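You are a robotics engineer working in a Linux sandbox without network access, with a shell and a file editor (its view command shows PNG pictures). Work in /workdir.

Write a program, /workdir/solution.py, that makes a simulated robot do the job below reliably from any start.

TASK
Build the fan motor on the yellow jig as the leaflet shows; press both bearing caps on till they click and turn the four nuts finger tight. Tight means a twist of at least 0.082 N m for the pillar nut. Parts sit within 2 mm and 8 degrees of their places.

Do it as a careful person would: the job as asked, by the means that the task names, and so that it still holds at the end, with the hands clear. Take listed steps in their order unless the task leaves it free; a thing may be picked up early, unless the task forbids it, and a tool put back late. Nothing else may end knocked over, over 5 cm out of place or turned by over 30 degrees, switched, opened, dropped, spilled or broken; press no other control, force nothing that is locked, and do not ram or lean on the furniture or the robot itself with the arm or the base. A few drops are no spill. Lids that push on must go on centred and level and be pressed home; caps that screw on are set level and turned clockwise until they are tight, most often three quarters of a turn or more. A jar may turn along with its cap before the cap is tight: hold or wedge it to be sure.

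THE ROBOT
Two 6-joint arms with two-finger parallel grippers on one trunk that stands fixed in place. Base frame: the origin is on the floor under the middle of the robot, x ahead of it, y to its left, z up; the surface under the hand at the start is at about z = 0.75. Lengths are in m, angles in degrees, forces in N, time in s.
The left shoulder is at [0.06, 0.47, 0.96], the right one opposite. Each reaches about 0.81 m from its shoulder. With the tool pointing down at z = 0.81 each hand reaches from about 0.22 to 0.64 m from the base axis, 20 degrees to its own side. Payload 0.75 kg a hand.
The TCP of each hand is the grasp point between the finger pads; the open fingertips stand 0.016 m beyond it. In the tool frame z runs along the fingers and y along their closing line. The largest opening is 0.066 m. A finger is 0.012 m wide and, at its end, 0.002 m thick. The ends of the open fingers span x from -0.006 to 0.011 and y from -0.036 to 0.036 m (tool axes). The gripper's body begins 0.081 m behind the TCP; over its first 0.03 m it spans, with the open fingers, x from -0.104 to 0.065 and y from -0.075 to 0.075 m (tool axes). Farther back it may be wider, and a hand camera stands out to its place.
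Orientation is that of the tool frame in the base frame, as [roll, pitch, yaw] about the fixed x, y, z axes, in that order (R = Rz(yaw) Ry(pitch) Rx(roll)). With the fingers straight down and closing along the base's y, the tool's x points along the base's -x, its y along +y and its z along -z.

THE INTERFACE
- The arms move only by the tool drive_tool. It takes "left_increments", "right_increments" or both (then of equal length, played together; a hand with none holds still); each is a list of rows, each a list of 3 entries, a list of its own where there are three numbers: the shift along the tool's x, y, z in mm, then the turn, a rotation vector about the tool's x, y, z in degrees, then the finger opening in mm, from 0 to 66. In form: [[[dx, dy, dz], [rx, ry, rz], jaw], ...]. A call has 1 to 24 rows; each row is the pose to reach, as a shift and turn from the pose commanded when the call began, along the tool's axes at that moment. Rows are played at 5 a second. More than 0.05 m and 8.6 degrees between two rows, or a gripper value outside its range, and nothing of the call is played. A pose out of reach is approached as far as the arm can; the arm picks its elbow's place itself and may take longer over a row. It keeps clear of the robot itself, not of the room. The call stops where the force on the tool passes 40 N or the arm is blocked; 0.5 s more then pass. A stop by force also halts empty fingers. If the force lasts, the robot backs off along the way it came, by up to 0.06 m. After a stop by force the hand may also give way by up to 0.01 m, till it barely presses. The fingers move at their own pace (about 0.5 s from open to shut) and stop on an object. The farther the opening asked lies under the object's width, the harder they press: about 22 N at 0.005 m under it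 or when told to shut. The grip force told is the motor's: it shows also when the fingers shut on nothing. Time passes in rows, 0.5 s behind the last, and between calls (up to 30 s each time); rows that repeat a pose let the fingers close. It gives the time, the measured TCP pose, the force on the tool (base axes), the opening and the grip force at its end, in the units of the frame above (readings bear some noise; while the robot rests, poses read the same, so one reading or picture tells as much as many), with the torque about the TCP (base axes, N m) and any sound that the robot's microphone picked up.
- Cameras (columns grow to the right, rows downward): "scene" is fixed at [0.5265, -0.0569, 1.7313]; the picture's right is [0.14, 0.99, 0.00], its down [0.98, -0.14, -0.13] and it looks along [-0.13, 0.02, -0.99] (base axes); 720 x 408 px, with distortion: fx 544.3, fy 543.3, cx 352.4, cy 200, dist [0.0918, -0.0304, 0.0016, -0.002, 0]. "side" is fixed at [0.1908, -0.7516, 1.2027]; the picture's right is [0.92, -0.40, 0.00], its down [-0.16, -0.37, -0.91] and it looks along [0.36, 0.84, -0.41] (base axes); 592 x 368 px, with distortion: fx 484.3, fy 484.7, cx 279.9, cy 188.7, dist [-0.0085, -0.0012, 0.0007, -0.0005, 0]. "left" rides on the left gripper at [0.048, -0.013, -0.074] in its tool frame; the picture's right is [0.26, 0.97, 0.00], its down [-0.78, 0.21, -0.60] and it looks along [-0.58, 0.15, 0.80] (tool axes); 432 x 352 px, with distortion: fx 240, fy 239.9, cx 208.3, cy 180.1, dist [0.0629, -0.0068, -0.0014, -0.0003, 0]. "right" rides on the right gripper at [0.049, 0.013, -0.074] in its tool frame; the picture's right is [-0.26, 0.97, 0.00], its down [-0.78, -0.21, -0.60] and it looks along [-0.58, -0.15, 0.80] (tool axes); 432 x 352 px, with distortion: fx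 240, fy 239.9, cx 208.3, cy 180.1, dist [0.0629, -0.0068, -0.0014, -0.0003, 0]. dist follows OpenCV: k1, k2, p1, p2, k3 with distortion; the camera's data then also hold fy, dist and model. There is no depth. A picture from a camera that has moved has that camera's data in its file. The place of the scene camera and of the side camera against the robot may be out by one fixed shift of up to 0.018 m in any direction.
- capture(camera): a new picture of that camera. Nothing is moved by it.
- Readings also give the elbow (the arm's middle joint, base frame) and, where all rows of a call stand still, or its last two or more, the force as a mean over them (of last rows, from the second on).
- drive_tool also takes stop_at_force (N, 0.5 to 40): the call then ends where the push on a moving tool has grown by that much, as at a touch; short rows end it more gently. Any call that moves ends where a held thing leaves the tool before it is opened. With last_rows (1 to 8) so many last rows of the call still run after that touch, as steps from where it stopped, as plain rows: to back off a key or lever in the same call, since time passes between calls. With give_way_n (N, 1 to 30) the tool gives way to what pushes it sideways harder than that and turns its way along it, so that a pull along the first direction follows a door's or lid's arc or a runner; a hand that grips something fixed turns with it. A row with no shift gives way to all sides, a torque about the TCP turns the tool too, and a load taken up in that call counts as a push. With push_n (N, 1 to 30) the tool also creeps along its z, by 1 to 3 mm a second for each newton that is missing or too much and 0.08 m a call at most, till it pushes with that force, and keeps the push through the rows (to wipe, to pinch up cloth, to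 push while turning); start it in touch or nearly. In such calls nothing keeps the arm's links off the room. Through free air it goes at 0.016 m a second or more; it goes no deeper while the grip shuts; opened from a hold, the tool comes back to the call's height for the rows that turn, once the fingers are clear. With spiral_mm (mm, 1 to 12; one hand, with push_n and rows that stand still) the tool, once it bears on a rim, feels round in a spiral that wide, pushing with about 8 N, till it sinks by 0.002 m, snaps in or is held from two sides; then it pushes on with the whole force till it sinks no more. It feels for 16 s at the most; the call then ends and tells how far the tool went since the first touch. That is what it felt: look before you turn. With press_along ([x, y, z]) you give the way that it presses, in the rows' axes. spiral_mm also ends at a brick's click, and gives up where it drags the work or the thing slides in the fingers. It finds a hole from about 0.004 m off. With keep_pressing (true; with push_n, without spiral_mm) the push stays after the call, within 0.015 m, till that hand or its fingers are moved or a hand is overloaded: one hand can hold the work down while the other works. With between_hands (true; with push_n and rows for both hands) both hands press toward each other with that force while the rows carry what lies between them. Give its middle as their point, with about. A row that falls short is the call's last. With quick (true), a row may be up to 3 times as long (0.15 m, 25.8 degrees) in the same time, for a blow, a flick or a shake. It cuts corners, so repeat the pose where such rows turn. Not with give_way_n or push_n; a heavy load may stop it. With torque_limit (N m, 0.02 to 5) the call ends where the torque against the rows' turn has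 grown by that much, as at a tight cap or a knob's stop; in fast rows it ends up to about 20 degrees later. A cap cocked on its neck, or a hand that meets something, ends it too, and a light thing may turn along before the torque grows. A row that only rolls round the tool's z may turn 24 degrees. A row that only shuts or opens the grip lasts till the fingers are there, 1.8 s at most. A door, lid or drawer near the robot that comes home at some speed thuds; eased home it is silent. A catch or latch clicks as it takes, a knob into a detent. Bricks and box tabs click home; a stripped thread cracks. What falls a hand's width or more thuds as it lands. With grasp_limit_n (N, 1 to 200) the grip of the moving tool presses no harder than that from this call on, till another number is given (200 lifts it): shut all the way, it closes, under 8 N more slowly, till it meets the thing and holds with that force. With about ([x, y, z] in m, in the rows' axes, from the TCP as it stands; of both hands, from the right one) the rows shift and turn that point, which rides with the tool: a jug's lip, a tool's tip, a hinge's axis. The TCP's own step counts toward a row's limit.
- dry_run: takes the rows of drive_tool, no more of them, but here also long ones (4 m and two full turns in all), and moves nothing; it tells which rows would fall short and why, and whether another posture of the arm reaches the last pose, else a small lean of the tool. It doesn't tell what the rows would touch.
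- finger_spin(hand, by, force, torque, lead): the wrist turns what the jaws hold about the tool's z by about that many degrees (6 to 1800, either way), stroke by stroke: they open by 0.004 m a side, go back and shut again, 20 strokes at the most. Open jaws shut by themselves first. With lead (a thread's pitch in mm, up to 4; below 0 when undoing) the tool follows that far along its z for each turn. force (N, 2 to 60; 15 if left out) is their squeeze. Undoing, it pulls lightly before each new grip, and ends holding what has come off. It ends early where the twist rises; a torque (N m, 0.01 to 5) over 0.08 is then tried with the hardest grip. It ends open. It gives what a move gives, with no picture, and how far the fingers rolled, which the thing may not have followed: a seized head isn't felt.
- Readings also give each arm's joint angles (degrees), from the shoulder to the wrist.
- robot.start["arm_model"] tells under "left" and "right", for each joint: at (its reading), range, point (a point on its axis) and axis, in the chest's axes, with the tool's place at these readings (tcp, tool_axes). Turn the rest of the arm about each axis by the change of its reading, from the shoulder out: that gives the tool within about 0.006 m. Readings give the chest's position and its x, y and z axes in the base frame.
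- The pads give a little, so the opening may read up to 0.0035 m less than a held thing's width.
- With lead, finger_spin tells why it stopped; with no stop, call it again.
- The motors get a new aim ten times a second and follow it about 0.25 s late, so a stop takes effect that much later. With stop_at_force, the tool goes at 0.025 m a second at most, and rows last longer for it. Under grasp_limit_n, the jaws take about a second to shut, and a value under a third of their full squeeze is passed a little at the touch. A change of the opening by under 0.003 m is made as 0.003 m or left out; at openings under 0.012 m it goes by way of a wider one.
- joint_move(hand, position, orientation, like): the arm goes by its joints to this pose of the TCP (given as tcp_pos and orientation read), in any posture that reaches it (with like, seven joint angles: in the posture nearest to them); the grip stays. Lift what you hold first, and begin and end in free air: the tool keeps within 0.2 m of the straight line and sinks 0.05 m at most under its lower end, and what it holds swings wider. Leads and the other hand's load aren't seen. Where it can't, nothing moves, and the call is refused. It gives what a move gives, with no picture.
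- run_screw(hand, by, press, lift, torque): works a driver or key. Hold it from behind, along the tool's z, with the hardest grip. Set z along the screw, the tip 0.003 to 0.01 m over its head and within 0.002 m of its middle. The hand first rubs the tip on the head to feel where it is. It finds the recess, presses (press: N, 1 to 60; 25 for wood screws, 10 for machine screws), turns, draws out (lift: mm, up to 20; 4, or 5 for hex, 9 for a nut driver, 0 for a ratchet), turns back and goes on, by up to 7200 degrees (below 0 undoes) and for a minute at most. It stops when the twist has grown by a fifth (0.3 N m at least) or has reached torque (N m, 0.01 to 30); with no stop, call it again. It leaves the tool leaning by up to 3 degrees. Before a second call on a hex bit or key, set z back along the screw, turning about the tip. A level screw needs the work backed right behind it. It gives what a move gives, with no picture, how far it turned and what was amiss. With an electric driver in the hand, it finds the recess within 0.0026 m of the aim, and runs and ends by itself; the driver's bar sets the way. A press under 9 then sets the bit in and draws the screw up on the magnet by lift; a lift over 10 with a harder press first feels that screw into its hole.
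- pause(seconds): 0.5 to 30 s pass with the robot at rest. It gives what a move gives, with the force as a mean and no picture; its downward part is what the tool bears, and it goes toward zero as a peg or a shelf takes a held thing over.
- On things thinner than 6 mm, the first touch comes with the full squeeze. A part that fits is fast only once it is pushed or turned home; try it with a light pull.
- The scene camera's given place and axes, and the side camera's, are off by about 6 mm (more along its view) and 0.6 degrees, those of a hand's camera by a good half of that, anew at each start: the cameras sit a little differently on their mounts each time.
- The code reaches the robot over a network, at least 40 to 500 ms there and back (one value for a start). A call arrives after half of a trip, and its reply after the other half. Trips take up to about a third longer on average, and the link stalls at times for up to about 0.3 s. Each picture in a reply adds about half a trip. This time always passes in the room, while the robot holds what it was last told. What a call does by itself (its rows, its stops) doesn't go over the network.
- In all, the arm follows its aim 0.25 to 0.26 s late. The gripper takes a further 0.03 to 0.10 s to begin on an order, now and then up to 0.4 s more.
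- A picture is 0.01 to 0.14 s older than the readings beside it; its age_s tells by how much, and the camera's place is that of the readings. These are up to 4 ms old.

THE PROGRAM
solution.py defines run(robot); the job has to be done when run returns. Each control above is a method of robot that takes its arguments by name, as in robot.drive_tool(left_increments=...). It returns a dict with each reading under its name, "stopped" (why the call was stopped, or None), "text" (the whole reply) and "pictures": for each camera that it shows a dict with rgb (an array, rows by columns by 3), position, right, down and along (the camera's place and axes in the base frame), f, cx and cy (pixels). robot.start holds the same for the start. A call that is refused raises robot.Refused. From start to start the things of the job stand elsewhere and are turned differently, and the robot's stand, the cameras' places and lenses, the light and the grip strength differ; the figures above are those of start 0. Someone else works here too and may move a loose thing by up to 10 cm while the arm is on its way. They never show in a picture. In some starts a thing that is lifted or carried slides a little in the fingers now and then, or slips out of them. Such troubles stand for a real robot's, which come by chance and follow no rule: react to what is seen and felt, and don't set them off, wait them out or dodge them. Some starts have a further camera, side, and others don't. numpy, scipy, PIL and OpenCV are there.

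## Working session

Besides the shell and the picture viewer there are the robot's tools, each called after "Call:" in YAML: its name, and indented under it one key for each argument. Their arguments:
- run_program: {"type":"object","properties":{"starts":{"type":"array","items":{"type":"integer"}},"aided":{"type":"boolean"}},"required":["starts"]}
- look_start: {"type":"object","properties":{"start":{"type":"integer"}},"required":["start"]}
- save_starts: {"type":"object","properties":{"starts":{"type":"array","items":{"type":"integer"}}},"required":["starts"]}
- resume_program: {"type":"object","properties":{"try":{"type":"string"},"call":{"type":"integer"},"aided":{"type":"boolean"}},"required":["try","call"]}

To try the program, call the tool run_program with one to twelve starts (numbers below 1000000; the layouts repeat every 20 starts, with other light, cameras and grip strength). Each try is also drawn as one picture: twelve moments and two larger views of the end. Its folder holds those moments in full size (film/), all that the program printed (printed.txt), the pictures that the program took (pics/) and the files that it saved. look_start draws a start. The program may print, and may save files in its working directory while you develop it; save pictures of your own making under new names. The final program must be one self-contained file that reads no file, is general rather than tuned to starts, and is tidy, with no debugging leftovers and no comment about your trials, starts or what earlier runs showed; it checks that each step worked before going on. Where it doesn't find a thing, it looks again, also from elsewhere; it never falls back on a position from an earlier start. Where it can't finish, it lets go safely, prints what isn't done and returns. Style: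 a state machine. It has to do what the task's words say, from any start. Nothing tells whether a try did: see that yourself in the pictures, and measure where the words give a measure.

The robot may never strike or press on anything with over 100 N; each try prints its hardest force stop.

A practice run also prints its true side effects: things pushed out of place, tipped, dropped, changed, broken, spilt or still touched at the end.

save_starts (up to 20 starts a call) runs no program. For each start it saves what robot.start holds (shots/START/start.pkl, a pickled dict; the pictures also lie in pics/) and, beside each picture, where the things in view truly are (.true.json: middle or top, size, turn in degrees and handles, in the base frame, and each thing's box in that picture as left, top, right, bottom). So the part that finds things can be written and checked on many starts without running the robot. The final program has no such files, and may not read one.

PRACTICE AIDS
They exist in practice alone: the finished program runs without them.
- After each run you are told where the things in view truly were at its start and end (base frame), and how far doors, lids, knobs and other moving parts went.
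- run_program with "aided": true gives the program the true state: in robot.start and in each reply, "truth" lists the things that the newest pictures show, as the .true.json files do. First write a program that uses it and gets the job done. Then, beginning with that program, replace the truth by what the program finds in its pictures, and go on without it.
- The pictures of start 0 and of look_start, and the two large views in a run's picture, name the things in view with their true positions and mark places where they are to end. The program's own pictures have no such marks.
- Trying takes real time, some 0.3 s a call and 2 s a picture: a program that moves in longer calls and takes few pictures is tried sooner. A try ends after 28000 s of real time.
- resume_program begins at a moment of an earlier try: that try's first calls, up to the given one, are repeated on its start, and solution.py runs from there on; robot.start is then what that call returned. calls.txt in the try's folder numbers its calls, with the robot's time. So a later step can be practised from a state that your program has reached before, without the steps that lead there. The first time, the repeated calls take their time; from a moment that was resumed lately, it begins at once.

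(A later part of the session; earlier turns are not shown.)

Call:
run_program:
  starts: [2]
  aided: true

```text
start 2: the program ran to its end; ended at 45 s after 44 calls; force stops 0; side effects: none; picture: runs/002_start2/film.png
truly, at the start (base frame, m): rear end bell middle [0.475, 0.075, 0.768], turned -90.0 degrees; front end bell middle [0.475, -0.195, 0.769], turned -90.0 degrees; stator middle [0.585, 0.075, 0.778], turned -90.0 degrees; armature middle [0.595, 0.165, 0.825], turned -90.0 degrees; nylon spacer middle [0.595, 0.215, 0.764], turned -90.0 degrees; shaft bush middle [0.455, 0.155, 0.763], turned -90.0 degrees; felt ring middle [0.455, 0.208, 0.762], turned -90.0 degrees; shaft bush middle [0.455, -0.275, 0.763], turned -90.0 degrees; felt ring middle [0.455, -0.328, 0.762], turned -90.0 degrees; fibre washer middle [0.57, -0.175, 0.769], turned -90.0 degrees; fibre washer middle [0.57, -0.223, 0.769], turned -90.0 degrees; fibre washer middle [0.57, -0.271, 0.769], turned -90.0 degrees; fibre washer middle [0.57, -0.319, 0.769], turned -90.0 degrees; bearing cap middle [0.515, 0.175, 0.764], turned -90.0 degrees; bearing cap middle [0.515, -0.295, 0.764], turned -90.0 degrees; pillar nut middle [0.62, -0.175, 0.769], turned -90.0 degrees
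truly, at the end (base frame, m): rear end bell middle [0.475, 0.075, 0.768], turned -90.0 degrees; front end bell middle [0.475, -0.195, 0.769], turned -90.0 degrees; stator middle [0.585, 0.075, 0.778], turned -90.0 degrees; armature middle [0.595, 0.165, 0.825], turned -90.0 degrees; nylon spacer middle [0.595, 0.215, 0.764], turned -90.0 degrees; shaft bush middle [0.455, 0.155, 0.763], turned -90.0 degrees; felt ring middle [0.455, 0.208, 0.762], turned -90.0 degrees; shaft bush middle [0.455, -0.275, 0.763], turned -90.0 degrees; felt ring middle [0.455, -0.328, 0.762], turned -90.0 degrees; fibre washer middle [0.57, -0.175, 0.769], turned -90.0 degrees; fibre washer middle [0.57, -0.223, 0.769], turned -90.0 degrees; fibre washer middle [0.57, -0.271, 0.769], turned -90.0 degrees; fibre washer middle [0.57, -0.319, 0.769], turned -90.0 degrees; bearing cap middle [0.515, 0.175, 0.764], turned -90.0 degrees; bearing cap middle [0.515, -0.295, 0.764], turned -90.0 degrees; pillar nut middle [0.62, -0.175, 0.769], turned -90.0 degrees
, 0.0], [0.0, 1.0, 0.0], [0.0, 0.0, 1.0]]
left cmd [0.6  0.03 0.98] [180.  15. 180.] got [0.4561, 0.0624, 1.0091] [-179.9, 6.4, -180.0] None 3.4 []
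left cmd [0.6  0.03 0.92] [180.  15. 180.] got [0.4462, 0.067, 0.9321] [178.3, 4.9, 179.7] None 5.2 []
left cmd [ 0.6  -0.06  0.98] [180.  15. 180.] got [0.4499, 0.0351, 0.964] [179.8, 6.2, 179.7] None 6.5 []
left cmd [ 0.6  -0.06  0.92] [180.  15. 180.] got [0.4373, 0.0402, 0.8911] [178.3, 4.9, 179.8] None 8.2 []
taken
dict_keys(['stopped', 'text', 'taken', 'truth', 'pictures'])
left cmd [0.5  0.05 0.95] [180.   0. 180.] got [0.3455, 0.1434, 0.9449] [179.2, -8.7, 179.9] None 10.7 []
left cmd [0.475 0.075 0.83 ] [180.   0. 180.] got [0.3052, 0.1711, 0.8434] [180.0, -7.9, -179.9] None 12.8 []
left cmd [0.455 0.18  0.81 ] [180.   0. 180.] got [0.2774, 0.2725, 0.8212] [179.6, -8.9, -180.0] None 14.8 []
left cmd [0.515 0.175 0.81 ] [180.   0. 180.] got [0.3378, 0.2688, 0.8161] [-179.9, -8.3, -180.0] None 16.6 []
left cmd [0.5  0.19 0.9 ] [180.   0. 180.] got [0.3349, 0.284, 0.8984] [179.7, -9.3, 180.0] None 18.6 []
left cmd [0.55 0.19 0.92] [180.   0. 180.] got [0.3875, 0.2838, 0.9174] [-179.7, -8.4, 180.0] None 20.2 []
left cmd [0.56  0.075 0.85 ] [180.   0. 180.] got [0.39, 0.1707, 0.8455] [179.8, -8.6, 179.7] None 22.4 []
left cmd [0.5 0.  0.9] [180.   0. 180.] got [0.3396, 0.0965, 0.8927] [178.9, -8.9, -180.0] None 24.4 []
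left cmd [ 0.53 -0.06  0.89] [180.   0. 180.] got [0.3666, 0.0354, 0.8899] [179.8, -8.2, 180.0] None 26.2 []
left cmd [0.4 0.2 1. ] [180.   0. 180.] got [0.257, 0.293, 1.0172] [-179.8, -8.4, 179.9] None 29.6 []
right cmd [ 0.55 -0.15  0.95] [180.  15. 180.] got [0.5512, -0.1521, 0.9507] [179.9, 14.8, 179.9] None 32.5 []
right cmd [ 0.53 -0.06  0.89] [180.   0. 180.] got [0.539, -0.1013, 0.9209] [179.7, 7.5, -179.6] None 33.9 []
right cmd [ 0.475 -0.195  0.88 ] [180.   0. 180.] got [0.4867, -0.2399, 0.8921] [-179.7, 6.2, -180.0] None 36.2 []
right cmd [ 0.475 -0.195  0.82 ] [180.   0. 180.] got [0.4945, -0.2388, 0.8457] [179.4, 7.4, 179.9] None 38.0 []
right cmd [ 0.455 -0.3    0.81 ] [180.   0. 180.] got [0.4731, -0.3425, 0.8212] [179.8, 6.2, 179.9] None 40.0 []
right cmd [ 0.515 -0.295  0.81 ] [180.   0. 180.] got [0.5322, -0.3375, 0.8373] [179.5, 7.1, -179.9] None 41.8 []
right cmd [ 0.57 -0.25  0.82] [180.   0. 180.] got [0.5847, -0.2937, 0.8526] [179.5, 7.0, -179.9] None 43.6 []
right cmd [ 0.57 -0.2   0.81] [180.   0. 180.] got [0.5864, -0.2404, 0.8427] [179.5, 7.0, -179.7] None 45.2 []
```

```bash
cd /workdir; ls -R runs/002_start2 | head -70; head -c 6000 runs/002_start2/printed.txt; cat runs/002_start2/calls.txt | cut -c1-250| head -20
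```

```text
runs/002_start2:
calls.txt
film
film.png
log.pkl
pics
printed.txt
solution.py

runs/002_start2/film:
00_0s.png
01_5s.png
02_5s.png
03_11s.png
04_17s.png
05_22s.png
06_22s.png
07_30s.png
08_36s.png
09_42s.png
10_42s.png
11_45s.png

runs/002_start2/pics:
000_left.json
000_left.png
000_right.json
000_right.png
000_scene.json
000_scene.png
000_side.json
000_side.png
003_left.json
003_left.png
006_left.json
006_left.png
008_left.json
008_left.png
010_left.json
010_left.png
013_left.json
013_left.png
015_left.json
015_left.png
017_left.json
017_left.png
020_left.json
020_left.png
022_left.json
022_left.png
024_left.json
024_left.png
027_left.json
027_left.png
029_left.json
029_left.png
031_left.json
031_left.png
035_right.json
035_right.png
037_right.json
037_right.png
040_right.json
040_right.png
042_right.json
042_right.png
044_right.json
044_right.png
047_right.json
047_right.png
/workdir/runs/002_start2 ['.link', 'solution.py', 'printed.txt', 'pics'] True
['Refused', 'start']
dict_keys(['stopped', 'text', 'clock', 'left_tcp_pos', 'left_orientation', 'left_wrist_force', 'left_wrist_torque', 'left_finger_gap', 'left_finger_force', 'left_joint angles', 'left_elbow', 'right_tcp_pos', 'right_orientation', 'right_wrist_force', 'right_wrist_torque', 'right_finger_gap', 'right_finger_force', 'right_joint angles', 'right_elbow', 'chest position', 'chest axes', 'truth', 'pictures', 'arm_model'])
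[{'name': 'rear end bell', 'centre': [0.475, 0.075, 0.768], 'size': [0.058, 0.058, 0.02], 'yaw': -90.0, 'tilt': 0, 'foot_top_z': [0.758, 0.778]}, {'name': 'front end bell', 'centre': [0.475, -0.195, 0.769], 'size': [0.058, 0.058, 0.022], 'yaw': -90.0, 'tilt': 0, 'foot_top_z': [0.758, 0.78]}, {'name': 'stator', 'centre': [0.585, 0.075, 0.778], 'size': [0.058, 0.058, 0.036], 'yaw': -90.0, 'tilt': 0, 'foot_top_z': [0.76, 0.796]}, {'name': 'armature', 'centre': [0.595, 0.165, 0.825], 'size': [0.035, 0.035, 0.128], 'yaw': -90.0, 'tilt': 0, 'foot_top_z': [0.761, 0.889]}, {'name': 'nylon spacer', 'centre': [0.595, 0.215, 0.764], 'size': [0.015, 0.015, 0.013], 'yaw': -90.0, 'tilt': 0, 'foot_top_z': [0.758, 0.771]}, {'name': 'shaft bush', 'centre': [0.455, 0.155, 0.763], 'size': [0.015, 0.015, 0.011], 'yaw': -90.0, 'tilt': 0, 'foot_top_z': [0.758, 0.769]}, {'name': 'felt ring', 'centre': [0.455, 0.208, 0.762], 'size': [0.023, 0.023, 0.008], 'yaw': -90.0, 'tilt': 0, 'foot_top_z': [0.758, 0.766]}, {'name': 'shaft bush', 'centre': [0.455, -0.275, 0.763], 'size': [0.015, 0.015, 0.011], 'yaw': -90.0, 'tilt': 0, 'foot_top_z': [0.758, 0.769]}, {'name': 'felt ring', 'centre': [0.455, -0.328, 0.762], 'size': [0.023, 0.023, 0.008], 'yaw': -90.0, 'tilt': 0, 'foot_top_z': [0.758, 0.766]}, {'name': 'fibre washer', 'centre': [0.57, -0.175, 0.769], 'size': [0.013, 0.013, 0.003], 'yaw': -90.0, 'tilt': 0, 'foot_top_z': [0.768, 0.771]}, {'name': 'fibre washer', 'centre': [0.57, -0.223, 0.769], 'size': [0.013, 0.013, 0.003], 'yaw': -90.0, 'tilt': 0, 'foot_top_z': [0.768, 0.771]}, {'name': 'fibre washer', 'centre': [0.57, -0.271, 0.769], 'size': [0.013, 0.013, 0.003], 'yaw': -90.0, 'tilt': 0, 'foot_top_z': [0.768, 0.771]}, {'name': 'fibre washer', 'centre': [0.57, -0.319, 0.769], 'size': [0.013, 0.013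, 0.003], 'yaw': -90.0, 'tilt': 0, 'foot_top_z': [0.768, 0.771]}, {'name': 'bearing cap', 'centre': [0.515, 0.175, 0.764], 'size': [0.029, 0.029, 0.013], 'yaw': -90.0, 'tilt': 0, 'foot_top_z': [0.758, 0.771]}, {'name': 'bearing cap', 'centre': [0.515, -0.295, 0.764], 'size': [0.029, 0.029, 0.013], 'yaw': -90.0, 'tilt': 0, 'foot_top_z': [0.758, 0.771]}, {'name': 'pillar nut', 'centre': [0.62, -0.175, 0.769], 'size': [0.012, 0.014, 0.018], 'yaw': -90.0, 'tilt': 0, 'foot_top_z': [0.76, 0.778]}]
right cmd [ 0.36 -0.3   1.  ] [180.   0. 180.] got [0.3599, -0.2973, 0.9971] [-179.9, -0.6, 180.0] None 1.6 []
clock: 1.6
left_tcp_pos: [0.3414, 0.0888, 1.0289]
left_orientation: [179.3, -0.6, 179.8]
left_wrist_force: [-2.3, 2.6, -1.7]
left_mean force: [-1.96, 2.49, -1.58]
left_wrist_torque: [-0.06, -0.14, -0.03]
left_finger_gap: 0.066
left_finger_force: 0.1
left_joint angles: [53.6, 24.3, 0.0, 61.9, 0.0, 94.8, 53.3]
left_elbow: [0.1659, 0.3269, 1.2089]
right_tcp_pos: [0.3599, -0.2973, 0.9971]
right_orientation: [-179.9, -0.6, 180.0]
right_wrist_force: [4.3, 2.2, 0.4]
right_mean force: [4.13, 2.07, 0.74]
right_wrist_torque: [-0.09, 0.09, 0.0]
right_finger_gap: 0.066
right_finger_force: 0.1
right_joint angles: [29.8, -0.8, 0.0, 103.1, 0.3, 78.3, 29.7]
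right_elbow: [0.1081, -0.4431, 1.2608]
right joints allow a turn about the tool's z of: [140.0, -200.0]
chest position: [0.0003, 0.0, 0.9599]
chest axes: [[1.0, 0.0, 0.0], [0.0, 1.0, 0.0], [0.0, 0.0, 1.0]]
left cmd [0.6  0.03 0.98] [180.  15. 180.] got [0.4561, 0.0624, 1.0091] [-179.9, 6.4, -180.0] None 3.4 []
left cmd [0.6  0.03 0.92] [180.  15. 180.] got [0.4462, 0.067, 0.9321] [178.3, 4.9, 179.7] None 5.2 []
left cmd [ 0.6  -0.06  0.98] [180.  15. 180.] got [0.4499, 0.0351, 0.964] [179.8, 6.2, 179.7] None 6.5 []
left cmd [ 0.6  -0.06  0.92] [180.  15. 180.] got [0.4373, 0.0402, 0.8911] [178.3, 4.9, 179.8] None 8.2 []
taken
dict_keys(['stopped', 'text', 'taken', 'truth', 'pictures'])
left cmd [0.5  0.05 0.95] [180.   0. 180.] got [0.3455, 0.1434, 0.9449] [179.2, -8.7, 179.9] None 10.7 []
left cmd [0.475 0.075 0.83 ] [180.   0. 180.] got [0.3052, 0.1711, 0.8434] [180.0, -7.9, -179.9] None 12.8 []
left cmd [0.455 0.18  0.81 ] [180.   0. 180.] got [0.2774, 0.2725, 0.8212] [179.6, -8.9, -180.0] None 14.8 []
left cmd [0.515 0.175 0.81 ] [180.   0. 180.] got [0.3378, 0.2688, 0.8161] [-179.9, -8.3, -180.0] None 16.6 []
left cmd [0.5  0.19 0.9 ] [180.   0. 180.] got [0.3349, 0.284, 0.8984] [179.7, -9.3, 180.0] None 18.6 []
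left cmd [0.55 0.19 0.92] [180.   0. 180.] got [0.3875, 0.2838, 0.9174] [-179.7, -8.4, 180.0] None 20.2 []
left cmd [0.56  0.075 0.85 ] [180.   0. 180.] got [0.39, 0.1707, 0.8455] [179.8, -8.6, 179.7] None 22.4 []
left cmd [0.5 0.  0.9] [180.   0. 180.] got [0.3396, 0.0965, 0.8927] [178.9, -8.9, -180.0] None 24.4 []
left cmd [ 0.53 -0.06  0.89] [180.   0. 180.] got [0.3666, 0.0354, 0.8899] [179.8, -8.2, 180.0] None 26.2 []
left cmd [0.4 0.2 1. ] [180.   0. 180.] got [0.257, 0.293, 1.0172] [-179.8, -8.4, 179.9] None 29.6 []
right cmd [ 0.55 -0.15  0.95] [180.  15. 180.] got [0.5512, -0.1521, 0.9507] [179.9, 14.8, 179.9] None 32.5 []
right cmd [ 0.53 -0.06  0.89] [180.   0. 180.] got [0.539, -0.1013, 0.9209] [179.7, 7.5, -179.6] None 33.9 []
right cmd [ 0.475 -0.195  0.88 ] [180.   0. 180.] got [0.4867, -0.2399, 0.8921] [-179.7, 6.2, -180.0] None 36.2 []
right cmd [ 0.475 -0.195  0.82 ] [180.   0. 180.] got [0.4945, -0.2388, 0.8457] [179.4, 7.4, 179.9] None 38.0 []
right cmd [ 0.455 -0.3    0.81 ] [180.   0. 180.] got [0.4731, -0.3425, 0.8212] [179.8, 6.2, 179.9] None 40.0 []
right cmd [ 0.515 -0.295  0.81 ] [180.   0. 180.] got [0.5322, -0.3375, 0.8373] [179.5, 7.1, -1 1.6 s drive_tool
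2 3.4 s drive_tool
3 3.5 s capture
4 5.2 s drive_tool
5 5.3 s capture
6 6.5 s drive_tool
7 6.7 s capture
8 8.2 s drive_tool
9 8.4 s capture
10 10.7 s drive_tool
11 10.8 s capture
12 12.8 s drive_tool
13 13.0 s capture
14 14.8 s drive_tool
15 15.0 s capture
16 16.6 s drive_tool
17 16.8 s capture
18 18.6 s drive_tool
19 18.8 s capture
20 20.2 s drive_tool
```

View /workdir/runs/002_start2/film.png

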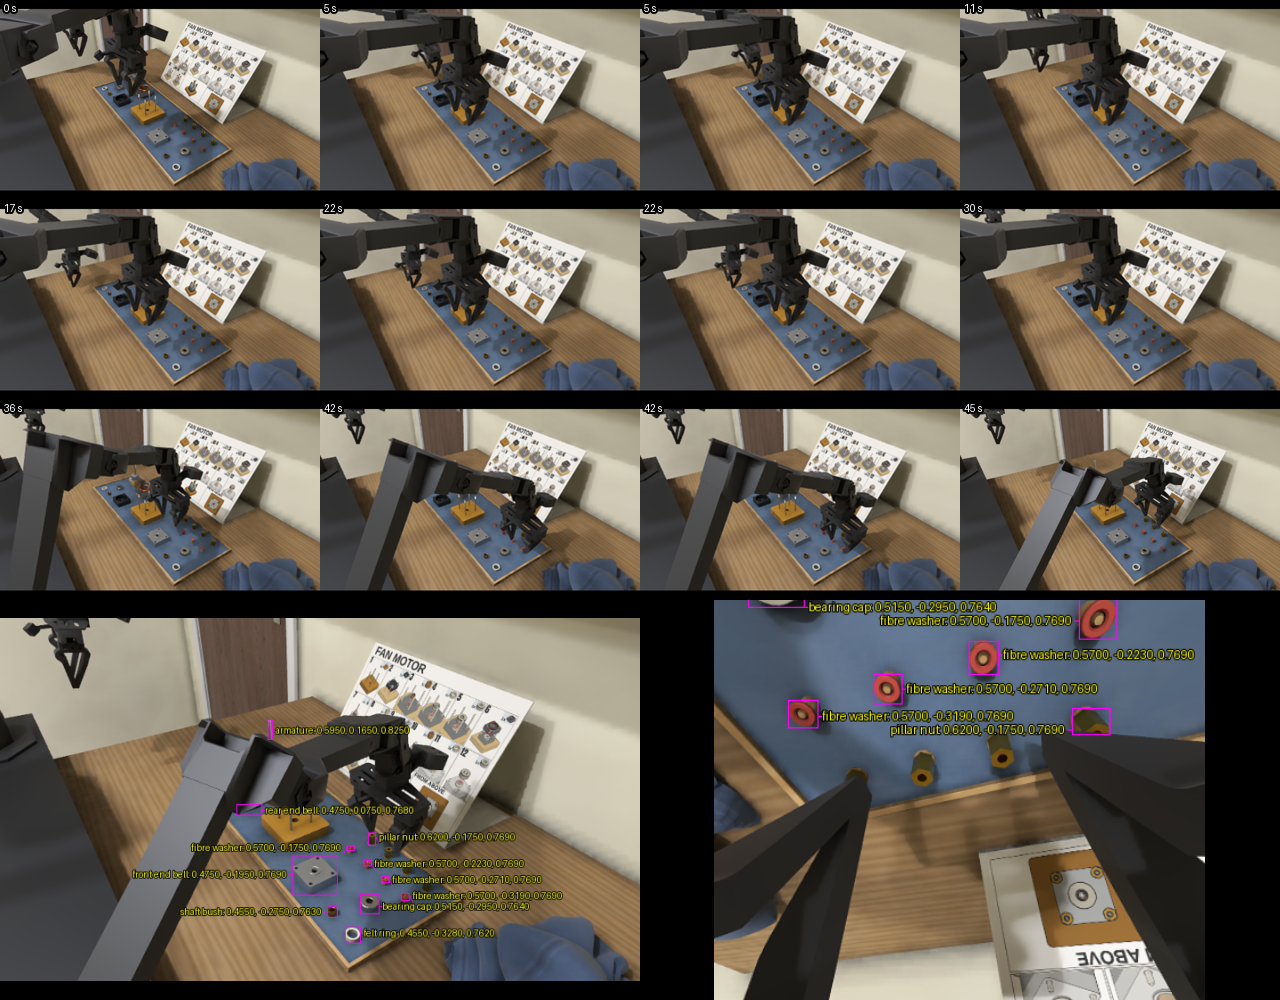

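```bash
cd /workdir; cat > mont.py <<'EOF'
import sys,cv2,numpy as np,glob,os
def mont(files,out,cols=4,scale=1.0):
    ims=[]
    for f in files:
        i=cv2.imread(f) if isinstance(f,str) else f
        if scale!=1: i=cv2.resize(i,None,fx=scale,fy=scale,interpolation=cv2.INTER_CUBIC)
        if isinstance(f,str): cv2.putText(i,os.path.basename(f)[:-4],(3,14),0,0.5,(0,255,255),1)
        ims.append(i)
    h=max(i.shape[0] for i in ims); w=max(i.shape[1] for i in ims)
    rows=(len(ims)+cols-1)//cols
    M=np.zeros((rows*h,cols*w,3),np.uint8)
    for k,i in enumerate(ims): M[k//cols*h:k//cols*h+i.shape[0],k%cols*w:k%cols*w+i.shape[1]]=i
    cv2.imwrite(out,M)
if __name__=='__main__':
    mont(sys.argv[3:],'v/a.png',int(sys.argv[1]),float(sys.argv[2]))
EOF
python3 mont.py 3 1.3 runs/002_start2/pics/0{10,35,37,42,44,47,49,51,53}*.png 2>/dev/null || python3 mont.py 3 1.3 $(ls runs/002_start2/pics/*.png | tail -8) runs/002_start2/pics/010_left.png
```

```text
(no output)
```

View /workdir/v/a.png

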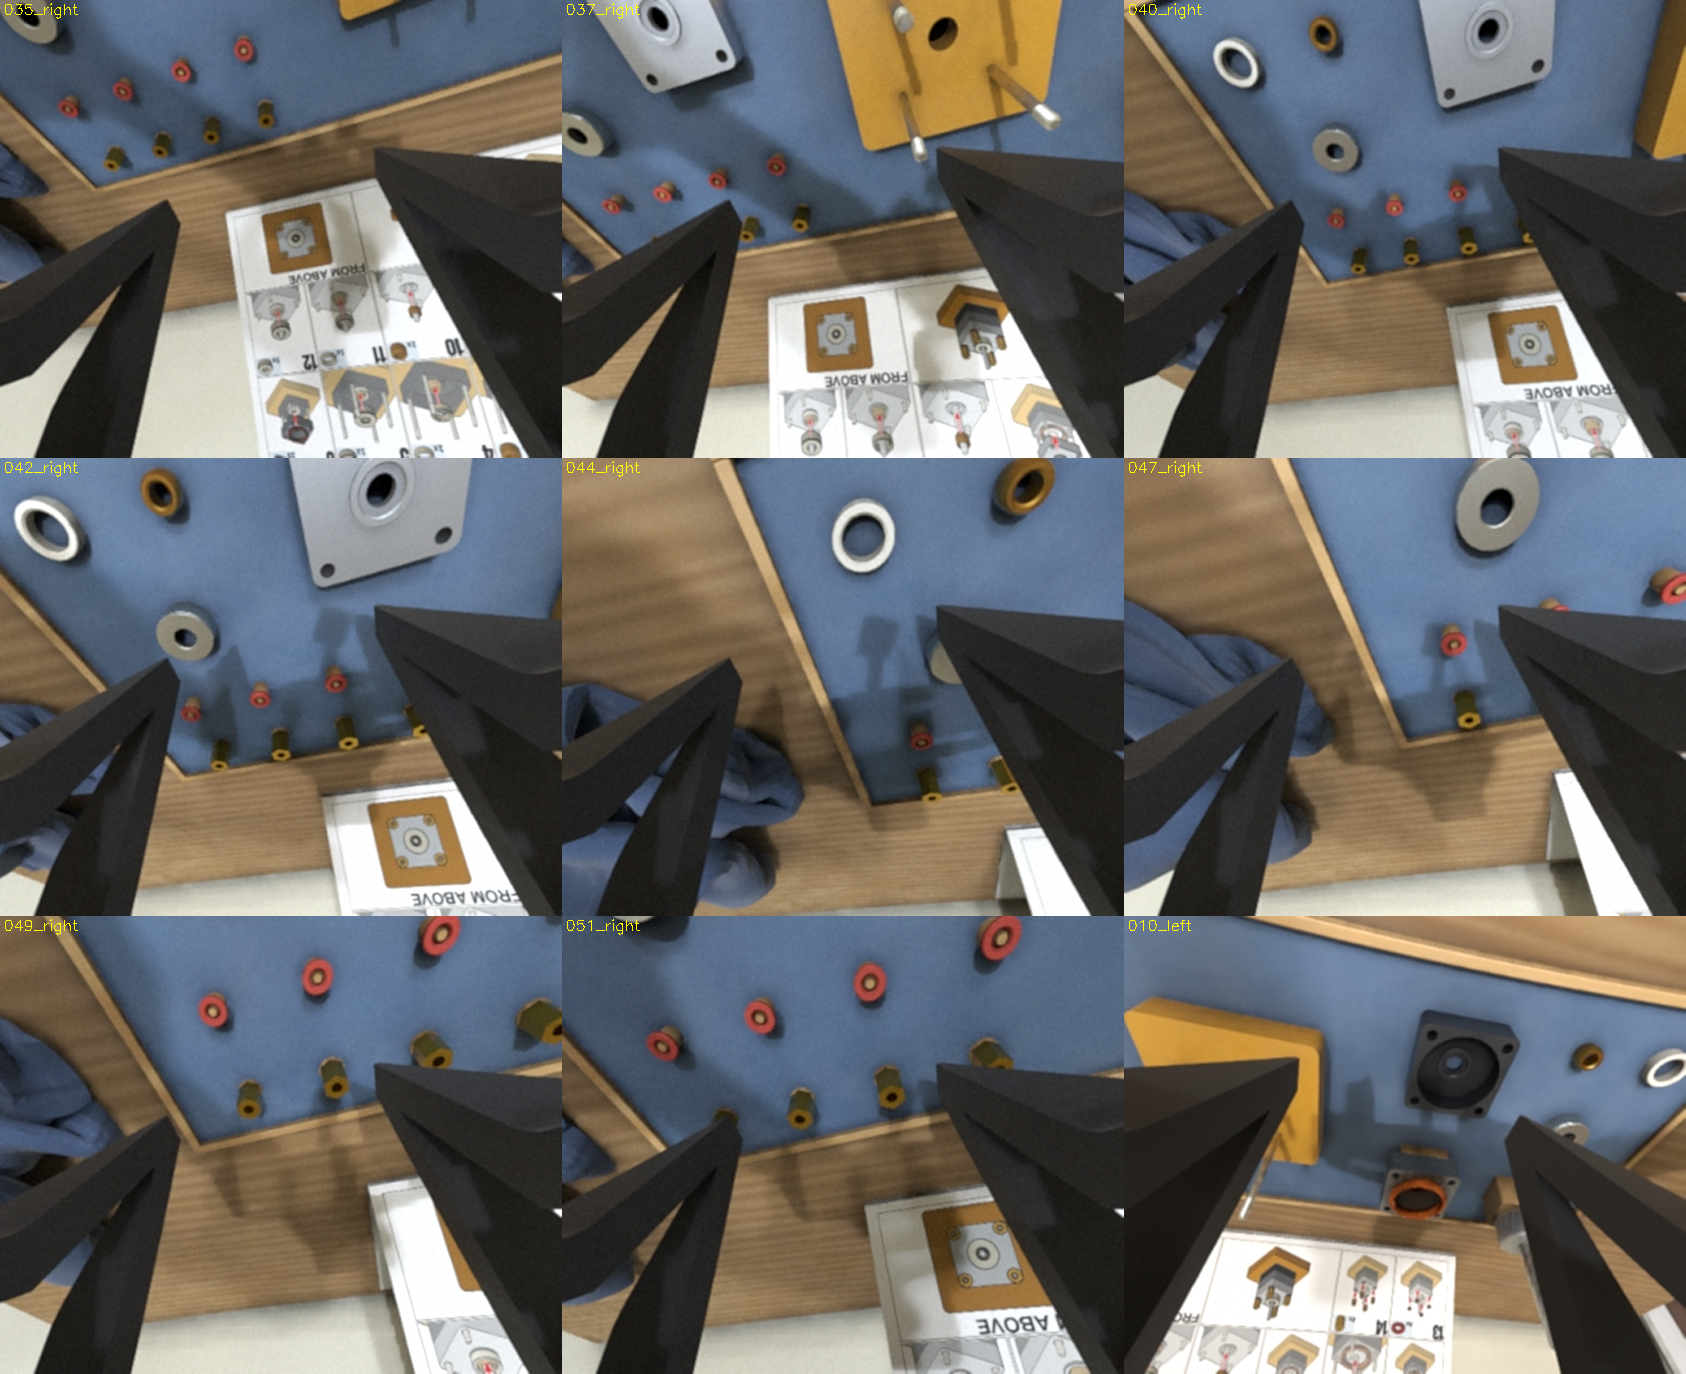

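```bash
cd /workdir; mkdir -p dev; cat > dev/kin.py <<'EOF'
import numpy as np
from scipy.spatial.transform import Rotation as Rot
def rpy(o): return Rot.from_euler('xyz', o, degrees=True).as_matrix()
def to_rpy(R): return Rot.from_matrix(R).as_euler('xyz', degrees=True)
def rv(v): return Rot.from_rotvec(np.asarray(v,float), degrees=True).as_matrix()
def to_rv(R): return Rot.from_matrix(R).as_rotvec(degrees=True)
def Rz(a): return rv([0,0,a])
def Ry(a): return rv([0,a,0])
def Rx(a): return rv([a,0,0])
DOWN = np.diag([-1.,1,-1])
SH={'left':np.array([0.06,0.47,0.96]),'right':np.array([0.06,-0.47,0.96])}
SG={'left':-1,'right':1}
L3=0.1997
def fk(n,q,frames=False):
    s=SG[n]
    R1=Rz(s*q[0]); R2=R1@Ry(q[1]); E=SH[n]+R2@[0.06,0,0.3]
    R4=R2@Ry(q[2]); W=E+R4@[0,0,0.3]; R5=R4@Rz(s*q[3]); R6=R5@Ry(q[4]); R7=R6@Rz(s*q[5])
    p=W+R7[:,2]*L3
    if frames: return p,R7,[(SH[n],s*np.array([0,0,1.])),(SH[n],R1[:,1]),(E,R1[:,1]),(W,s*R4[:,2]),(W,R5[:,1]),(W,s*R6[:,2])]
    return p,R7
def ik(n,p,R):
    s=SG[n]; W=np.asarray(p)-R[:,2]*L3-SH[n]
    az=np.degrees(np.arctan2(W[1],W[0])); r=np.hypot(W[0],W[1]); d=np.linalg.norm(W)
    a,b=np.hypot(.06,.3),.3
    c=(d*d-a*a-b*b)/(2*a*b)
    if c>1: return None
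    e=np.arccos(c); off=np.arctan2(.06,.3)
    q2=np.degrees(np.arctan2(r,W[2])-np.arctan2(b*np.sin(e),a+b*np.cos(e))-off); q4=np.degrees(e+off)
    M=(Rz(az)@Ry(q2+q4)).T@R
    z=Rot.from_matrix(M).as_euler('ZYZ',degrees=True)
    return np.array([s*az,q2,q4,s*z[0],z[1],s*z[2]])
def reach(n,p,R): return np.linalg.norm(np.asarray(p)-R[:,2]*L3-SH[n])
def tool(yaw,tilt=0,side=0):
    """yaw: heading of the camera's view; tilt>0: fingers point ahead along the heading"""
    return Rz(yaw)@Ry(-tilt)@Rx(side)@DOWN
EOF
cat > dev/arm.py <<'EOF'
import numpy as np, pickle
from kin import *
CAM={'left':(np.array([0.048,-0.013,-0.074]),np.array([[0.26,0.97,0],[-0.78,0.21,-0.6],[-0.58,0.15,0.8]]).T),
     'right':(np.array([0.049,0.013,-0.074]),np.array([[-0.26,0.97,0],[-0.78,-0.21,-0.6],[-0.58,-0.15,0.8]]).T)}
LOG=[]
def slim(o): return {k:v for k,v in o.items() if k not in('arm_model',)}
def save(): pickle.dump(LOG,open('log.pkl','wb'))
def view(n,target,R,dist,px=(208,100)):
    c,A=CAM[n]; d=A@np.array([(px[0]-208.3)/240,(px[1]-180.1)/240,1]); d/=np.linalg.norm(d)
    return np.array(target)-R@(c+d*dist)
class Arm:
    def __init__(s, robot, name):
        s.r=robot; s.n=name; s.o=robot.start
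        s.p=np.array(robot.start[name+'_tcp_pos']); s.R=rpy(robot.start[name+'_orientation']); s.jaw=robot.start[name+'_finger_gap']*1000
    def read(s): return np.array(s.o[s.n+'_tcp_pos']),rpy(s.o[s.n+'_orientation'])
    def home(s):
        p,R=s.read(); p=p+[0,0,0.01]
        s.o=s.r.joint_move(hand=s.n,position=list(p),orientation=list(to_rpy(R)),like=s.o[s.n+'_joint angles'])
        s.p,s.R=p,R; print('home',p,s.o['text'])
    def play(s,poses,jaw=None,hold=2,tag='',**kw):
        jaw=s.jaw if jaw is None else jaw
        poses=list(poses)+[poses[-1]]*hold
        while poses:
            part,poses=poses[:24],poses[24:]
            rows=[[list(s.R.T@(p-s.p)*1000),list(to_rv(s.R.T@R)),float(jaw)] for p,R in part]
            s.o=s.r.drive_tool(**{s.n+'_increments':rows},**kw)
            s.p,s.R=part[-1]; s.jaw=jaw
            LOG.append(dict(kind='move',tag=tag,arm=s.n,cp=s.p,cR=s.R,o=slim(s.o)))
            extra=[l for l in s.o['text'].split('\n') if not l.startswith(('clock','left_','right_','chest','left joints','right joints'))]
            if extra or s.o['stopped']: print('   !!',s.o['stopped'],extra)
        return s.o
    def go(s,p,R,jaw=None,step=0.03,quiet=False,**kw):
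        p=np.array(p,float)
        q=ik(s.n,p,R)
        if q is None or q[1]>69 or abs(q[5])>172 or reach(s.n,p,R)>0.602:
            print('UNREACHABLE',s.n,p,q); return None
        q0=ik(s.n,s.p,s.R)
        # roll about the tool's z is interpolated as the joint sees it
        r=to_rv(s.R.T@R); 
        z0,z1=s.R[:,2],R[:,2]; ax=np.cross(z0,z1); an=np.degrees(np.arctan2(np.linalg.norm(ax),z0@z1)); ax=ax/max(np.linalg.norm(ax),1e-9)*an
        roll=to_rv((rv(ax)@s.R).T@R)[2]
        want=SG[s.n]*(q[5]-q0[5]); roll+=360*np.round((want-roll)/360)
        W0=s.p-z0*L3; W1=p-z1*L3
        n=int(max(1,np.ceil((np.linalg.norm(p-s.p)+0.002*an)/step),np.ceil(np.hypot(an,roll)/7.5)))
        poses=[]
        for k in range(1,n+1):
            t=k/n; Rk=rv(ax*t)@s.R@Rz(roll*t); pk=s.p+(p-s.p)*t
            if reach(s.n,pk,Rk)>0.602: pk=W0+(W1-W0)*t+Rk[:,2]*L3
            poses.append((pk,Rk))
        s.play(poses,jaw,**kw)
        a,B=s.read()
        if not quiet: print(s.n,'cmd',np.round(p,4),'err',np.round((a-p)*1000,1),np.round(to_rv(B@R.T),1),'q',s.o[s.n+'_joint angles'],s.o['clock'])
        return s.o
    def cap(s,tag='',cam=None):
        o=s.r.capture(camera=cam or s.n); LOG.append(dict(kind='pic',tag=tag,arm=cam or s.n,pic=o['pictures'][cam or s.n],o=slim(s.o),truth=o.get('truth'),cp=s.p,cR=s.R)); return o
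EOF
cat > solution.py <<'EOF'
import sys,time; sys.path.insert(0,'/workdir/dev')
from arm import *
def run(robot):
    t0=time.time()
    L=Arm(robot,'left'); R=Arm(robot,'right')
    L.home(); R.home()
    L.go([0.33,0.25,1.0],tool(0))
    def look(A,t,yaw,tilt,dist,px=(208,100),zmin=0.80,tag='',safe=None):
        T=tool(yaw,tilt); p=view(A.n,t,T,dist,px)
        if p[2]<zmin: print('low',p); return
        if safe:
            A.go([A.p[0],A.p[1],max(safe,A.p[2])],A.R,quiet=True); A.go([p[0],p[1],max(safe,p[2])],T,quiet=True)
        if A.go(p,T): A.cap(tag)
    J=[0.52,-0.06,0.81]
    for yaw,tilt,d in ((0,20,0.2),(40,20,0.2),(80,20,0.2),(40,45,0.17),(0,55,0.17),(90,55,0.17)):
        look(R,J,yaw,tilt,d,(208,115),tag='jig',safe=0.91)
    R.go([0.45,-0.2,0.92],tool(0,20))
    for t in ([0.475,-0.195,0.77],[0.455,-0.3,0.763],[0.515,-0.295,0.765]):
        for tilt in (0,40):
            look(R,t,0,tilt,0.115,(208,90),zmin=0.787,tag='parts',safe=0.83)
    look(R,[0.57,-0.27,0.77],0,15,0.115,(208,90),tag='washer',safe=0.83,zmin=0.795)
    look(R,[0.57,-0.27,0.77],0,50,0.14,(208,110),tag='washer',safe=0.83,zmin=0.785)
    look(R,[0.62,-0.27,0.77],0,30,0.125,(208,90),tag='nut',safe=0.83,zmin=0.795)
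    R.go([0.5,-0.2,0.92],tool(0,20))
    for y in (-0.17,-0.08):
      for z in (0.95,0.89):
        if R.go([0.60,y,z],tool(0,35)): R.cap('leaf')
    R.go([0.5,-0.2,0.95],tool(0,20))
    R.go([0.36,-0.3,0.95],tool(0,0))
    L.go([0.45,0.1,0.95],tool(0,20))
    L.go([0.55,0.04,0.95],tool(0,45))
    for y in (0.04,):
      for z in (0.95,0.90):
        if L.go([0.59,y,z],tool(0,50)): L.cap('leaf')
    L.go([0.55,0.04,0.95],tool(0,45))
    L.go([0.45,0.1,0.95],tool(0,20))
    for t in ([0.475,0.075,0.77],):
        for tilt in (0,40):
            look(L,t,0,tilt,0.125,(208,90),zmin=0.79,tag='parts',safe=0.84)
    look(L,[0.585,0.075,0.78],0,30,0.15,(208,100),tag='stator',safe=0.85)
    look(L,[0.585,0.075,0.78],0,55,0.19,(208,120),tag='stator',safe=0.85)
    look(L,[0.595,0.18,0.82],0,50,0.17,(208,130),tag='arm',safe=0.85)
    look(L,[0.595,0.2,0.78],-20,50,0.16,(208,110),tag='arm',safe=0.85,zmin=0.79)
    L.go([0.4,0.2,0.95],tool(0,20))
    save()
    print('real',time.time()-t0)
EOF
```

```text
(no output)
```

Call:
run_program:
  starts: [2]

```text
start 2: the program ran to its end; ended at 143 s after 108 calls; force stops 0; side effects: none; picture: runs/003_start2/film.png
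truly, at the start (base frame, m): rear end bell middle [0.475, 0.075, 0.768], turned -90.0 degrees; front end bell middle [0.475, -0.195, 0.769], turned -90.0 degrees; stator middle [0.585, 0.075, 0.778], turned -90.0 degrees; armature middle [0.595, 0.165, 0.825], turned -90.0 degrees; nylon spacer middle [0.595, 0.215, 0.764], turned -90.0 degrees; shaft bush middle [0.455, 0.155, 0.763], turned -90.0 degrees; felt ring middle [0.455, 0.208, 0.762], turned -90.0 degrees; shaft bush middle [0.455, -0.275, 0.763], turned -90.0 degrees; felt ring middle [0.455, -0.328, 0.762], turned -90.0 degrees; fibre washer middle [0.57, -0.175, 0.769], turned -90.0 degrees; fibre washer middle [0.57, -0.223, 0.769], turned -90.0 degrees; fibre washer middle [0.57, -0.271, 0.769], turned -90.0 degrees; fibre washer middle [0.57, -0.319, 0.769], turned -90.0 degrees; bearing cap middle [0.515, 0.175, 0.764], turned -90.0 degrees; bearing cap middle [0.515, -0.295, 0.764], turned -90.0 degrees; pillar nut middle [0.62, -0.175, 0.769], turned -90.0 degrees
truly, at the end (base frame, m): rear end bell middle [0.475, 0.075, 0.768], turned -90.0 degrees; front end bell middle [0.475, -0.195, 0.769], turned -90.0 degrees; stator middle [0.585, 0.075, 0.778], turned -90.0 degrees; armature middle [0.595, 0.165, 0.825], turned -90.0 degrees; nylon spacer middle [0.595, 0.215, 0.764], turned -90.0 degrees; shaft bush middle [0.455, 0.155, 0.763], turned -90.0 degrees; felt ring middle [0.455, 0.208, 0.762], turned -90.0 degrees; shaft bush middle [0.455, -0.275, 0.763], turned -90.0 degrees; felt ring middle [0.455, -0.328, 0.762], turned -90.0 degrees; fibre washer middle [0.57, -0.175, 0.769], turned -90.0 degrees; fibre washer middle [0.57, -0.223, 0.769], turned -90.0 degrees; fibre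 washer middle [0.57, -0.271, 0.769], turned -90.0 degrees; fibre washer middle [0.57, -0.319, 0.769], turned -90.0 degrees; bearing cap middle [0.515, 0.175, 0.764], turned -90.0 degrees; bearing cap middle [0.515, -0.295, 0.764], turned -90.0 degrees; pillar nut middle [0.62, -0.175, 0.769], turned -90.0 degrees
3 -0.2745  0.8176] err [-2.2 -2.2 -6.4] [-0.3  0.9 -0.3] q [23.4, 40.4, 0.0, 82.7, -22.2, 32.0, 39.9] 84.8
right cmd [ 0.5  -0.2   0.92] err [ -3.1  -3.4 -24.1] [-1.7  2.1  0.4] q [35.9, 26.4, 0.0, 86.3, -14.4, 54.3, 42.3] 87.5
right cmd [ 0.6  -0.17  0.95] err [ -1.2   0.3 -10.8] [-0.6  1.1  0.1] q [35.2, 37.2, 0.0, 63.9, -24.1, 53.0, 45.0] 89.5
right cmd [ 0.6  -0.17  0.89] err [-0.5  0.4 -6.8] [-0.3  0.6  0.2] q [35.2, 40.4, 0.0, 69.4, -27.8, 44.6, 50.5] 91.1
right cmd [ 0.6  -0.08  0.95] err [  0.   -0.3 -11. ] [-0.7  0.9  0.2] q [42.5, 55.4, 0.0, 30.1, -24.2, 70.0, 45.4] 93.1
right cmd [ 0.6  -0.08  0.89] err [ -4.1  -3.6 -27.6] [-1.8  2.2  0.3] q [42.4, 56.6, 0.0, 42.1, -26.3, 59.6, 50.6] 94.7
right cmd [ 0.5  -0.2   0.95] err [  0.4   1.7 -18.6] [-1.1  1.5  0.1] q [36.1, 24.8, 0.0, 82.0, -13.5, 59.4, 41.3] 97.3
right cmd [ 0.36 -0.3   0.95] err [ 0.8 -0.1 -8.8] [-0.9  0.9  0.3] q [29.7, 2.6, 0.0, 110.2, -0.3, 68.5, 29.5] 99.9
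left cmd [0.45 0.1  0.95] err [-3.4  4.7 -7.5] [0.9 1.1 0.2] q [48.9, 28.7, 0.0, 73.5, -16.1, 66.7, 53.9] 102.5
left cmd [0.55 0.04 0.95] err [ -1.3   3.3 -10.9] [0.7 1.  0.2] q [50.8, 45.9, 0.0, 52.4, -40.0, 58.0, 65.2] 104.8
left cmd [0.59 0.04 0.95] err [ -1.8   2.8 -10.1] [0.9 1.3 0.2] q [48.6, 52.2, 0.0, 42.7, -42.9, 57.2, 63.3] 106.2
left cmd [0.59 0.04 0.9 ] err [ 0.   0.3 -6.7] [0.3 0.7 0. ] q [48.7, 54.8, 0.0, 46.7, -46.6, 51.8, 69.6] 107.8
left cmd [0.55 0.04 0.95] err [  0.2   0.  -28.3] [2.  1.8 0.1] q [50.9, 48.5, 0.0, 50.4, -39.8, 58.7, 64.6] 109.6
left cmd [0.45 0.1  0.95] err [ -1.5   0.4 -18.3] [1.4 1.2 0.1] q [49.1, 30.4, 0.0, 72.7, -16.4, 66.4, 54.1] 111.8
left cmd [0.4893 0.0798 0.8161] err [-2.4  1.7 -4.5] [ 0.4  0.5 -0. ] q [42.3, 57.6, 0.0, 43.7, 0.1, 79.3, 42.2] 116.6
left cmd [0.4563 0.0798 0.8145] err [-1.2  1.7 -5.7] [ 0.4  0.5 -0.2] q [55.5, 40.1, 0.0, 88.6, -54.2, 40.4, 94.6] 121.4
left cmd [0.5529 0.0768 0.8405] err [-4.8  4.6 -9.3] [ 0.9  1.  -0. ] q [45.0, 50.7, 0.0, 58.4, -26.0, 53.0, 57.2] 126.1
left cmd [0.4888 0.0703 0.8192] err [-2.4  3.3 -6.1] [0.5 0.7 0.2] q [56.4, 45.0, 0.0, 86.9, -78.5, 44.0, 115.5] 130.7
left cmd [0.5198 0.1755 0.855 ] err [ -4.8   6.3 -16.6] [1.3 1.4 0.1] q [43.7, 32.1, 0.0, 102.9, -80.0, 32.6, 109.9] 135.4
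left cmd [0.5364 0.2208 0.8241] err [-3.7  2.6 -3.8] [ 0.2  0.7 -0.1] q [30.5, 30.1, 0.0, 112.7, -145.8, 14.0, 153.3] 139.7
left cmd [0.4  0.2  0.95] err [ -2.5   3.1 -16.8] [ 1.6  1.7 -0.2] q [44.7, 10.2, 0.0, 103.7, -16.9, 55.0, 52.5] 142.8
real 91.88721036911011
```

```bash
cd /workdir; d=$(ls -d runs/* | tail -1); cat $d/printed.txt | grep -v "^left_\|^right_\|^chest" | cut -c1-220
```

```text
home [0.3415 0.089  1.0388] clock: 0.8
home [ 0.3537 -0.2217  1.0465] clock: 1.7
left cmd [0.33 0.25 1.  ] err [  0.3   1.2 -10.9] [1.1 1.4 0.2] q [39.0, 0.6, 0.0, 103.1, 0.1, 78.1, 39.1] 3.9
right cmd [ 0.4609 -0.0548  0.9077] err [-3.7 -3.9 -9.6] [-0.8  0.7 -0. ] q [51.3, 39.8, 0.0, 62.8, -16.9, 66.7, 56.5] 9.4
right cmd [ 0.4714 -0.094   0.9077] err [ -3.2  -1.  -20.1] [-1.8  1.5 -0.1] q [43.0, 32.7, 0.0, 77.3, -1.6, 52.4, 3.8] 14.2
right cmd [ 0.5046 -0.1173  0.9077] err [-2.8 -1.5 -7. ] [-1.   0.7  0.1] q [33.6, 37.1, 0.0, 67.1, 15.6, 63.8, -51.9] 19.1
right cmd [ 0.4666 -0.1015  0.8614] err [ 0.3 -1.2 -4.2] [-0.4  0.5 -0.1] q [42.8, 26.4, 0.0, 105.9, -30.1, 4.0, 32.1] 24.4
right cmd [ 0.4445 -0.0575  0.8489] err [-0.5 -1.7 -4.1] [-0.3  0.5 -0.1] q [61.7, 39.7, 0.0, 90.2, -74.3, 48.4, 114.3] 29.9
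right cmd [ 0.5175 -0.1355  0.8489] err [-3.  -1.8 -4.4] [-0.4  0.5  0.5] q [20.4, 42.7, 0.0, 84.0, 68.5, 55.6, -113.2] 37.1
right cmd [ 0.45 -0.2   0.92] err [ -4.4  -4.4 -18.6] [-1.5  1.8 -0. ] q [39.9, 18.8, 0.0, 97.6, -16.3, 51.5, 48.5] 41.1
right cmd [ 0.4931 -0.2002  0.8065] err [-2.4 -2.9 -3.6] [-0.5  0.6  0. ] q [31.8, 41.9, 0.0, 76.2, -0.1, 62.7, 31.8] 45.6
right cmd [ 0.4654 -0.2002  0.8096] err [-1.  -1.9 -2.6] [-0.2  0.3 -0.1] q [44.2, 28.9, 0.0, 112.1, -73.8, 27.8, 108.6] 50.5
right cmd [ 0.4731 -0.3052  0.7995] err [-1.8  0.3 -3.2] [-0.1  0.5  0.2] q [21.8, 32.1, 0.0, 96.3, 0.2, 52.2, 21.5] 55.7
right cmd [ 0.4454 -0.3052  0.8026] err [-2.6  0.  -1.8] [ 0.   0.3 -0.1] q [32.9, 20.9, 0.0, 131.1, -107.6, 21.4, 135.4] 60.8
right cmd [ 0.5331 -0.3002  0.8015] err [-1.5 -1.3 -5.9] [-0.6  0.5  0.1] q [19.8, 41.5, 0.0, 78.6, -0.4, 60.7, 19.9] 65.8
right cmd [ 0.5054 -0.3002  0.8046] err [ 0.4 -2.  -2.2] [-0.4  0.4 -0.1] q [28.0, 26.6, 0.0, 118.2, -92.7, 17.8, 114.9] 70.7
right cmd [ 0.578  -0.2752  0.8099] err [-0.9  0.5 -4. ] [-0.3  0.7  0.1] q [22.7, 41.8, 0.0, 77.0, -7.6, 48.3, 27.0] 75.4
right cmd [ 0.5273 -0.2709  0.808 ] err [-1.1 -1.6 -5.3] [-0.3  0.7  0. ] q [32.1, 31.6, 0.0, 115.2, -113.7, 26.3, 138.2] 80.1
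right cmd [ 0.6103 -0.2745  0.8176] err [-2.2 -2.2 -6.4] [-0.3  0.9 -0.3] q [23.4, 40.4, 0.0, 82.7, -22.2, 32.0, 39.9] 84.8
right cmd [ 0.5  -0.2   0.92] err [ -3.1  -3.4 -24.1] [-1.7  2.1  0.4] q [35.9, 26.4, 0.0, 86.3, -14.4, 54.3, 42.3] 87.5
right cmd [ 0.6  -0.17  0.95] err [ -1.2   0.3 -10.8] [-0.6  1.1  0.1] q [35.2, 37.2, 0.0, 63.9, -24.1, 53.0, 45.0] 89.5
right cmd [ 0.6  -0.17  0.89] err [-0.5  0.4 -6.8] [-0.3  0.6  0.2] q [35.2, 40.4, 0.0, 69.4, -27.8, 44.6, 50.5] 91.1
right cmd [ 0.6  -0.08  0.95] err [  0.   -0.3 -11. ] [-0.7  0.9  0.2] q [42.5, 55.4, 0.0, 30.1, -24.2, 70.0, 45.4] 93.1
right cmd [ 0.6  -0.08  0.89] err [ -4.1  -3.6 -27.6] [-1.8  2.2  0.3] q [42.4, 56.6, 0.0, 42.1, -26.3, 59.6, 50.6] 94.7
right cmd [ 0.5  -0.2   0.95] err [  0.4   1.7 -18.6] [-1.1  1.5  0.1] q [36.1, 24.8, 0.0, 82.0, -13.5, 59.4, 41.3] 97.3
right cmd [ 0.36 -0.3   0.95] err [ 0.8 -0.1 -8.8] [-0.9  0.9  0.3] q [29.7, 2.6, 0.0, 110.2, -0.3, 68.5, 29.5] 99.9
left cmd [0.45 0.1  0.95] err [-3.4  4.7 -7.5] [0.9 1.1 0.2] q [48.9, 28.7, 0.0, 73.5, -16.1, 66.7, 53.9] 102.5
left cmd [0.55 0.04 0.95] err [ -1.3   3.3 -10.9] [0.7 1.  0.2] q [50.8, 45.9, 0.0, 52.4, -40.0, 58.0, 65.2] 104.8
left cmd [0.59 0.04 0.95] err [ -1.8   2.8 -10.1] [0.9 1.3 0.2] q [48.6, 52.2, 0.0, 42.7, -42.9, 57.2, 63.3] 106.2
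left cmd [0.59 0.04 0.9 ] err [ 0.   0.3 -6.7] [0.3 0.7 0. ] q [48.7, 54.8, 0.0, 46.7, -46.6, 51.8, 69.6] 107.8
left cmd [0.55 0.04 0.95] err [  0.2   0.  -28.3] [2.  1.8 0.1] q [50.9, 48.5, 0.0, 50.4, -39.8, 58.7, 64.6] 109.6
left cmd [0.45 0.1  0.95] err [ -1.5   0.4 -18.3] [1.4 1.2 0.1] q [49.1, 30.4, 0.0, 72.7, -16.4, 66.4, 54.1] 111.8
left cmd [0.4893 0.0798 0.8161] err [-2.4  1.7 -4.5] [ 0.4  0.5 -0. ] q [42.3, 57.6, 0.0, 43.7, 0.1, 79.3, 42.2] 116.6
left cmd [0.4563 0.0798 0.8145] err [-1.2  1.7 -5.7] [ 0.4  0.5 -0.2] q [55.5, 40.1, 0.0, 88.6, -54.2, 40.4, 94.6] 121.4
left cmd [0.5529 0.0768 0.8405] err [-4.8  4.6 -9.3] [ 0.9  1.  -0. ] q [45.0, 50.7, 0.0, 58.4, -26.0, 53.0, 57.2] 126.1
left cmd [0.4888 0.0703 0.8192] err [-2.4  3.3 -6.1] [0.5 0.7 0.2] q [56.4, 45.0, 0.0, 86.9, -78.5, 44.0, 115.5] 130.7
left cmd [0.5198 0.1755 0.855 ] err [ -4.8   6.3 -16.6] [1.3 1.4 0.1] q [43.7, 32.1, 0.0, 102.9, -80.0, 32.6, 109.9] 135.4
left cmd [0.5364 0.2208 0.8241] err [-3.7  2.6 -3.8] [ 0.2  0.7 -0.1] q [30.5, 30.1, 0.0, 112.7, -145.8, 14.0, 153.3] 139.7
left cmd [0.4  0.2  0.95] err [ -2.5   3.1 -16.8] [ 1.6  1.7 -0.2] q [44.7, 10.2, 0.0, 103.7, -16.9, 55.0, 52.5] 142.8
real 91.88721036911011
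```

```bash
cd /workdir; ls runs/003_start2/pics/*.png | xargs -n1 basename | tr '\n' ' '; f=($(ls runs/003_start2/pics/*.png | tail -n +5)); python3 mont.py 3 1.5 ${f[@]:0:9}; cp v/a.png v/b.png;  python3 mont.py 3 1.5 ${f[@]:9:9}; cp v/a.png v/c.png; python3 mont.py 3 1.5 ${f[@]:18:9}
```

```text
000_left.png 000_right.png 000_scene.png 000_side.png 008_right.png 013_right.png 018_right.png 023_right.png 028_right.png 033_right.png 039_right.png 044_right.png 049_right.png 054_right.png 059_right.png 064_right.png 068_right.png 073_right.png 078_right.png 082_right.png 084_right.png 086_right.png 089_right.png 097_left.png 099_left.png 106_left.png 111_left.png 116_left.png 120_left.png 125_left.png 130_left.png 
```

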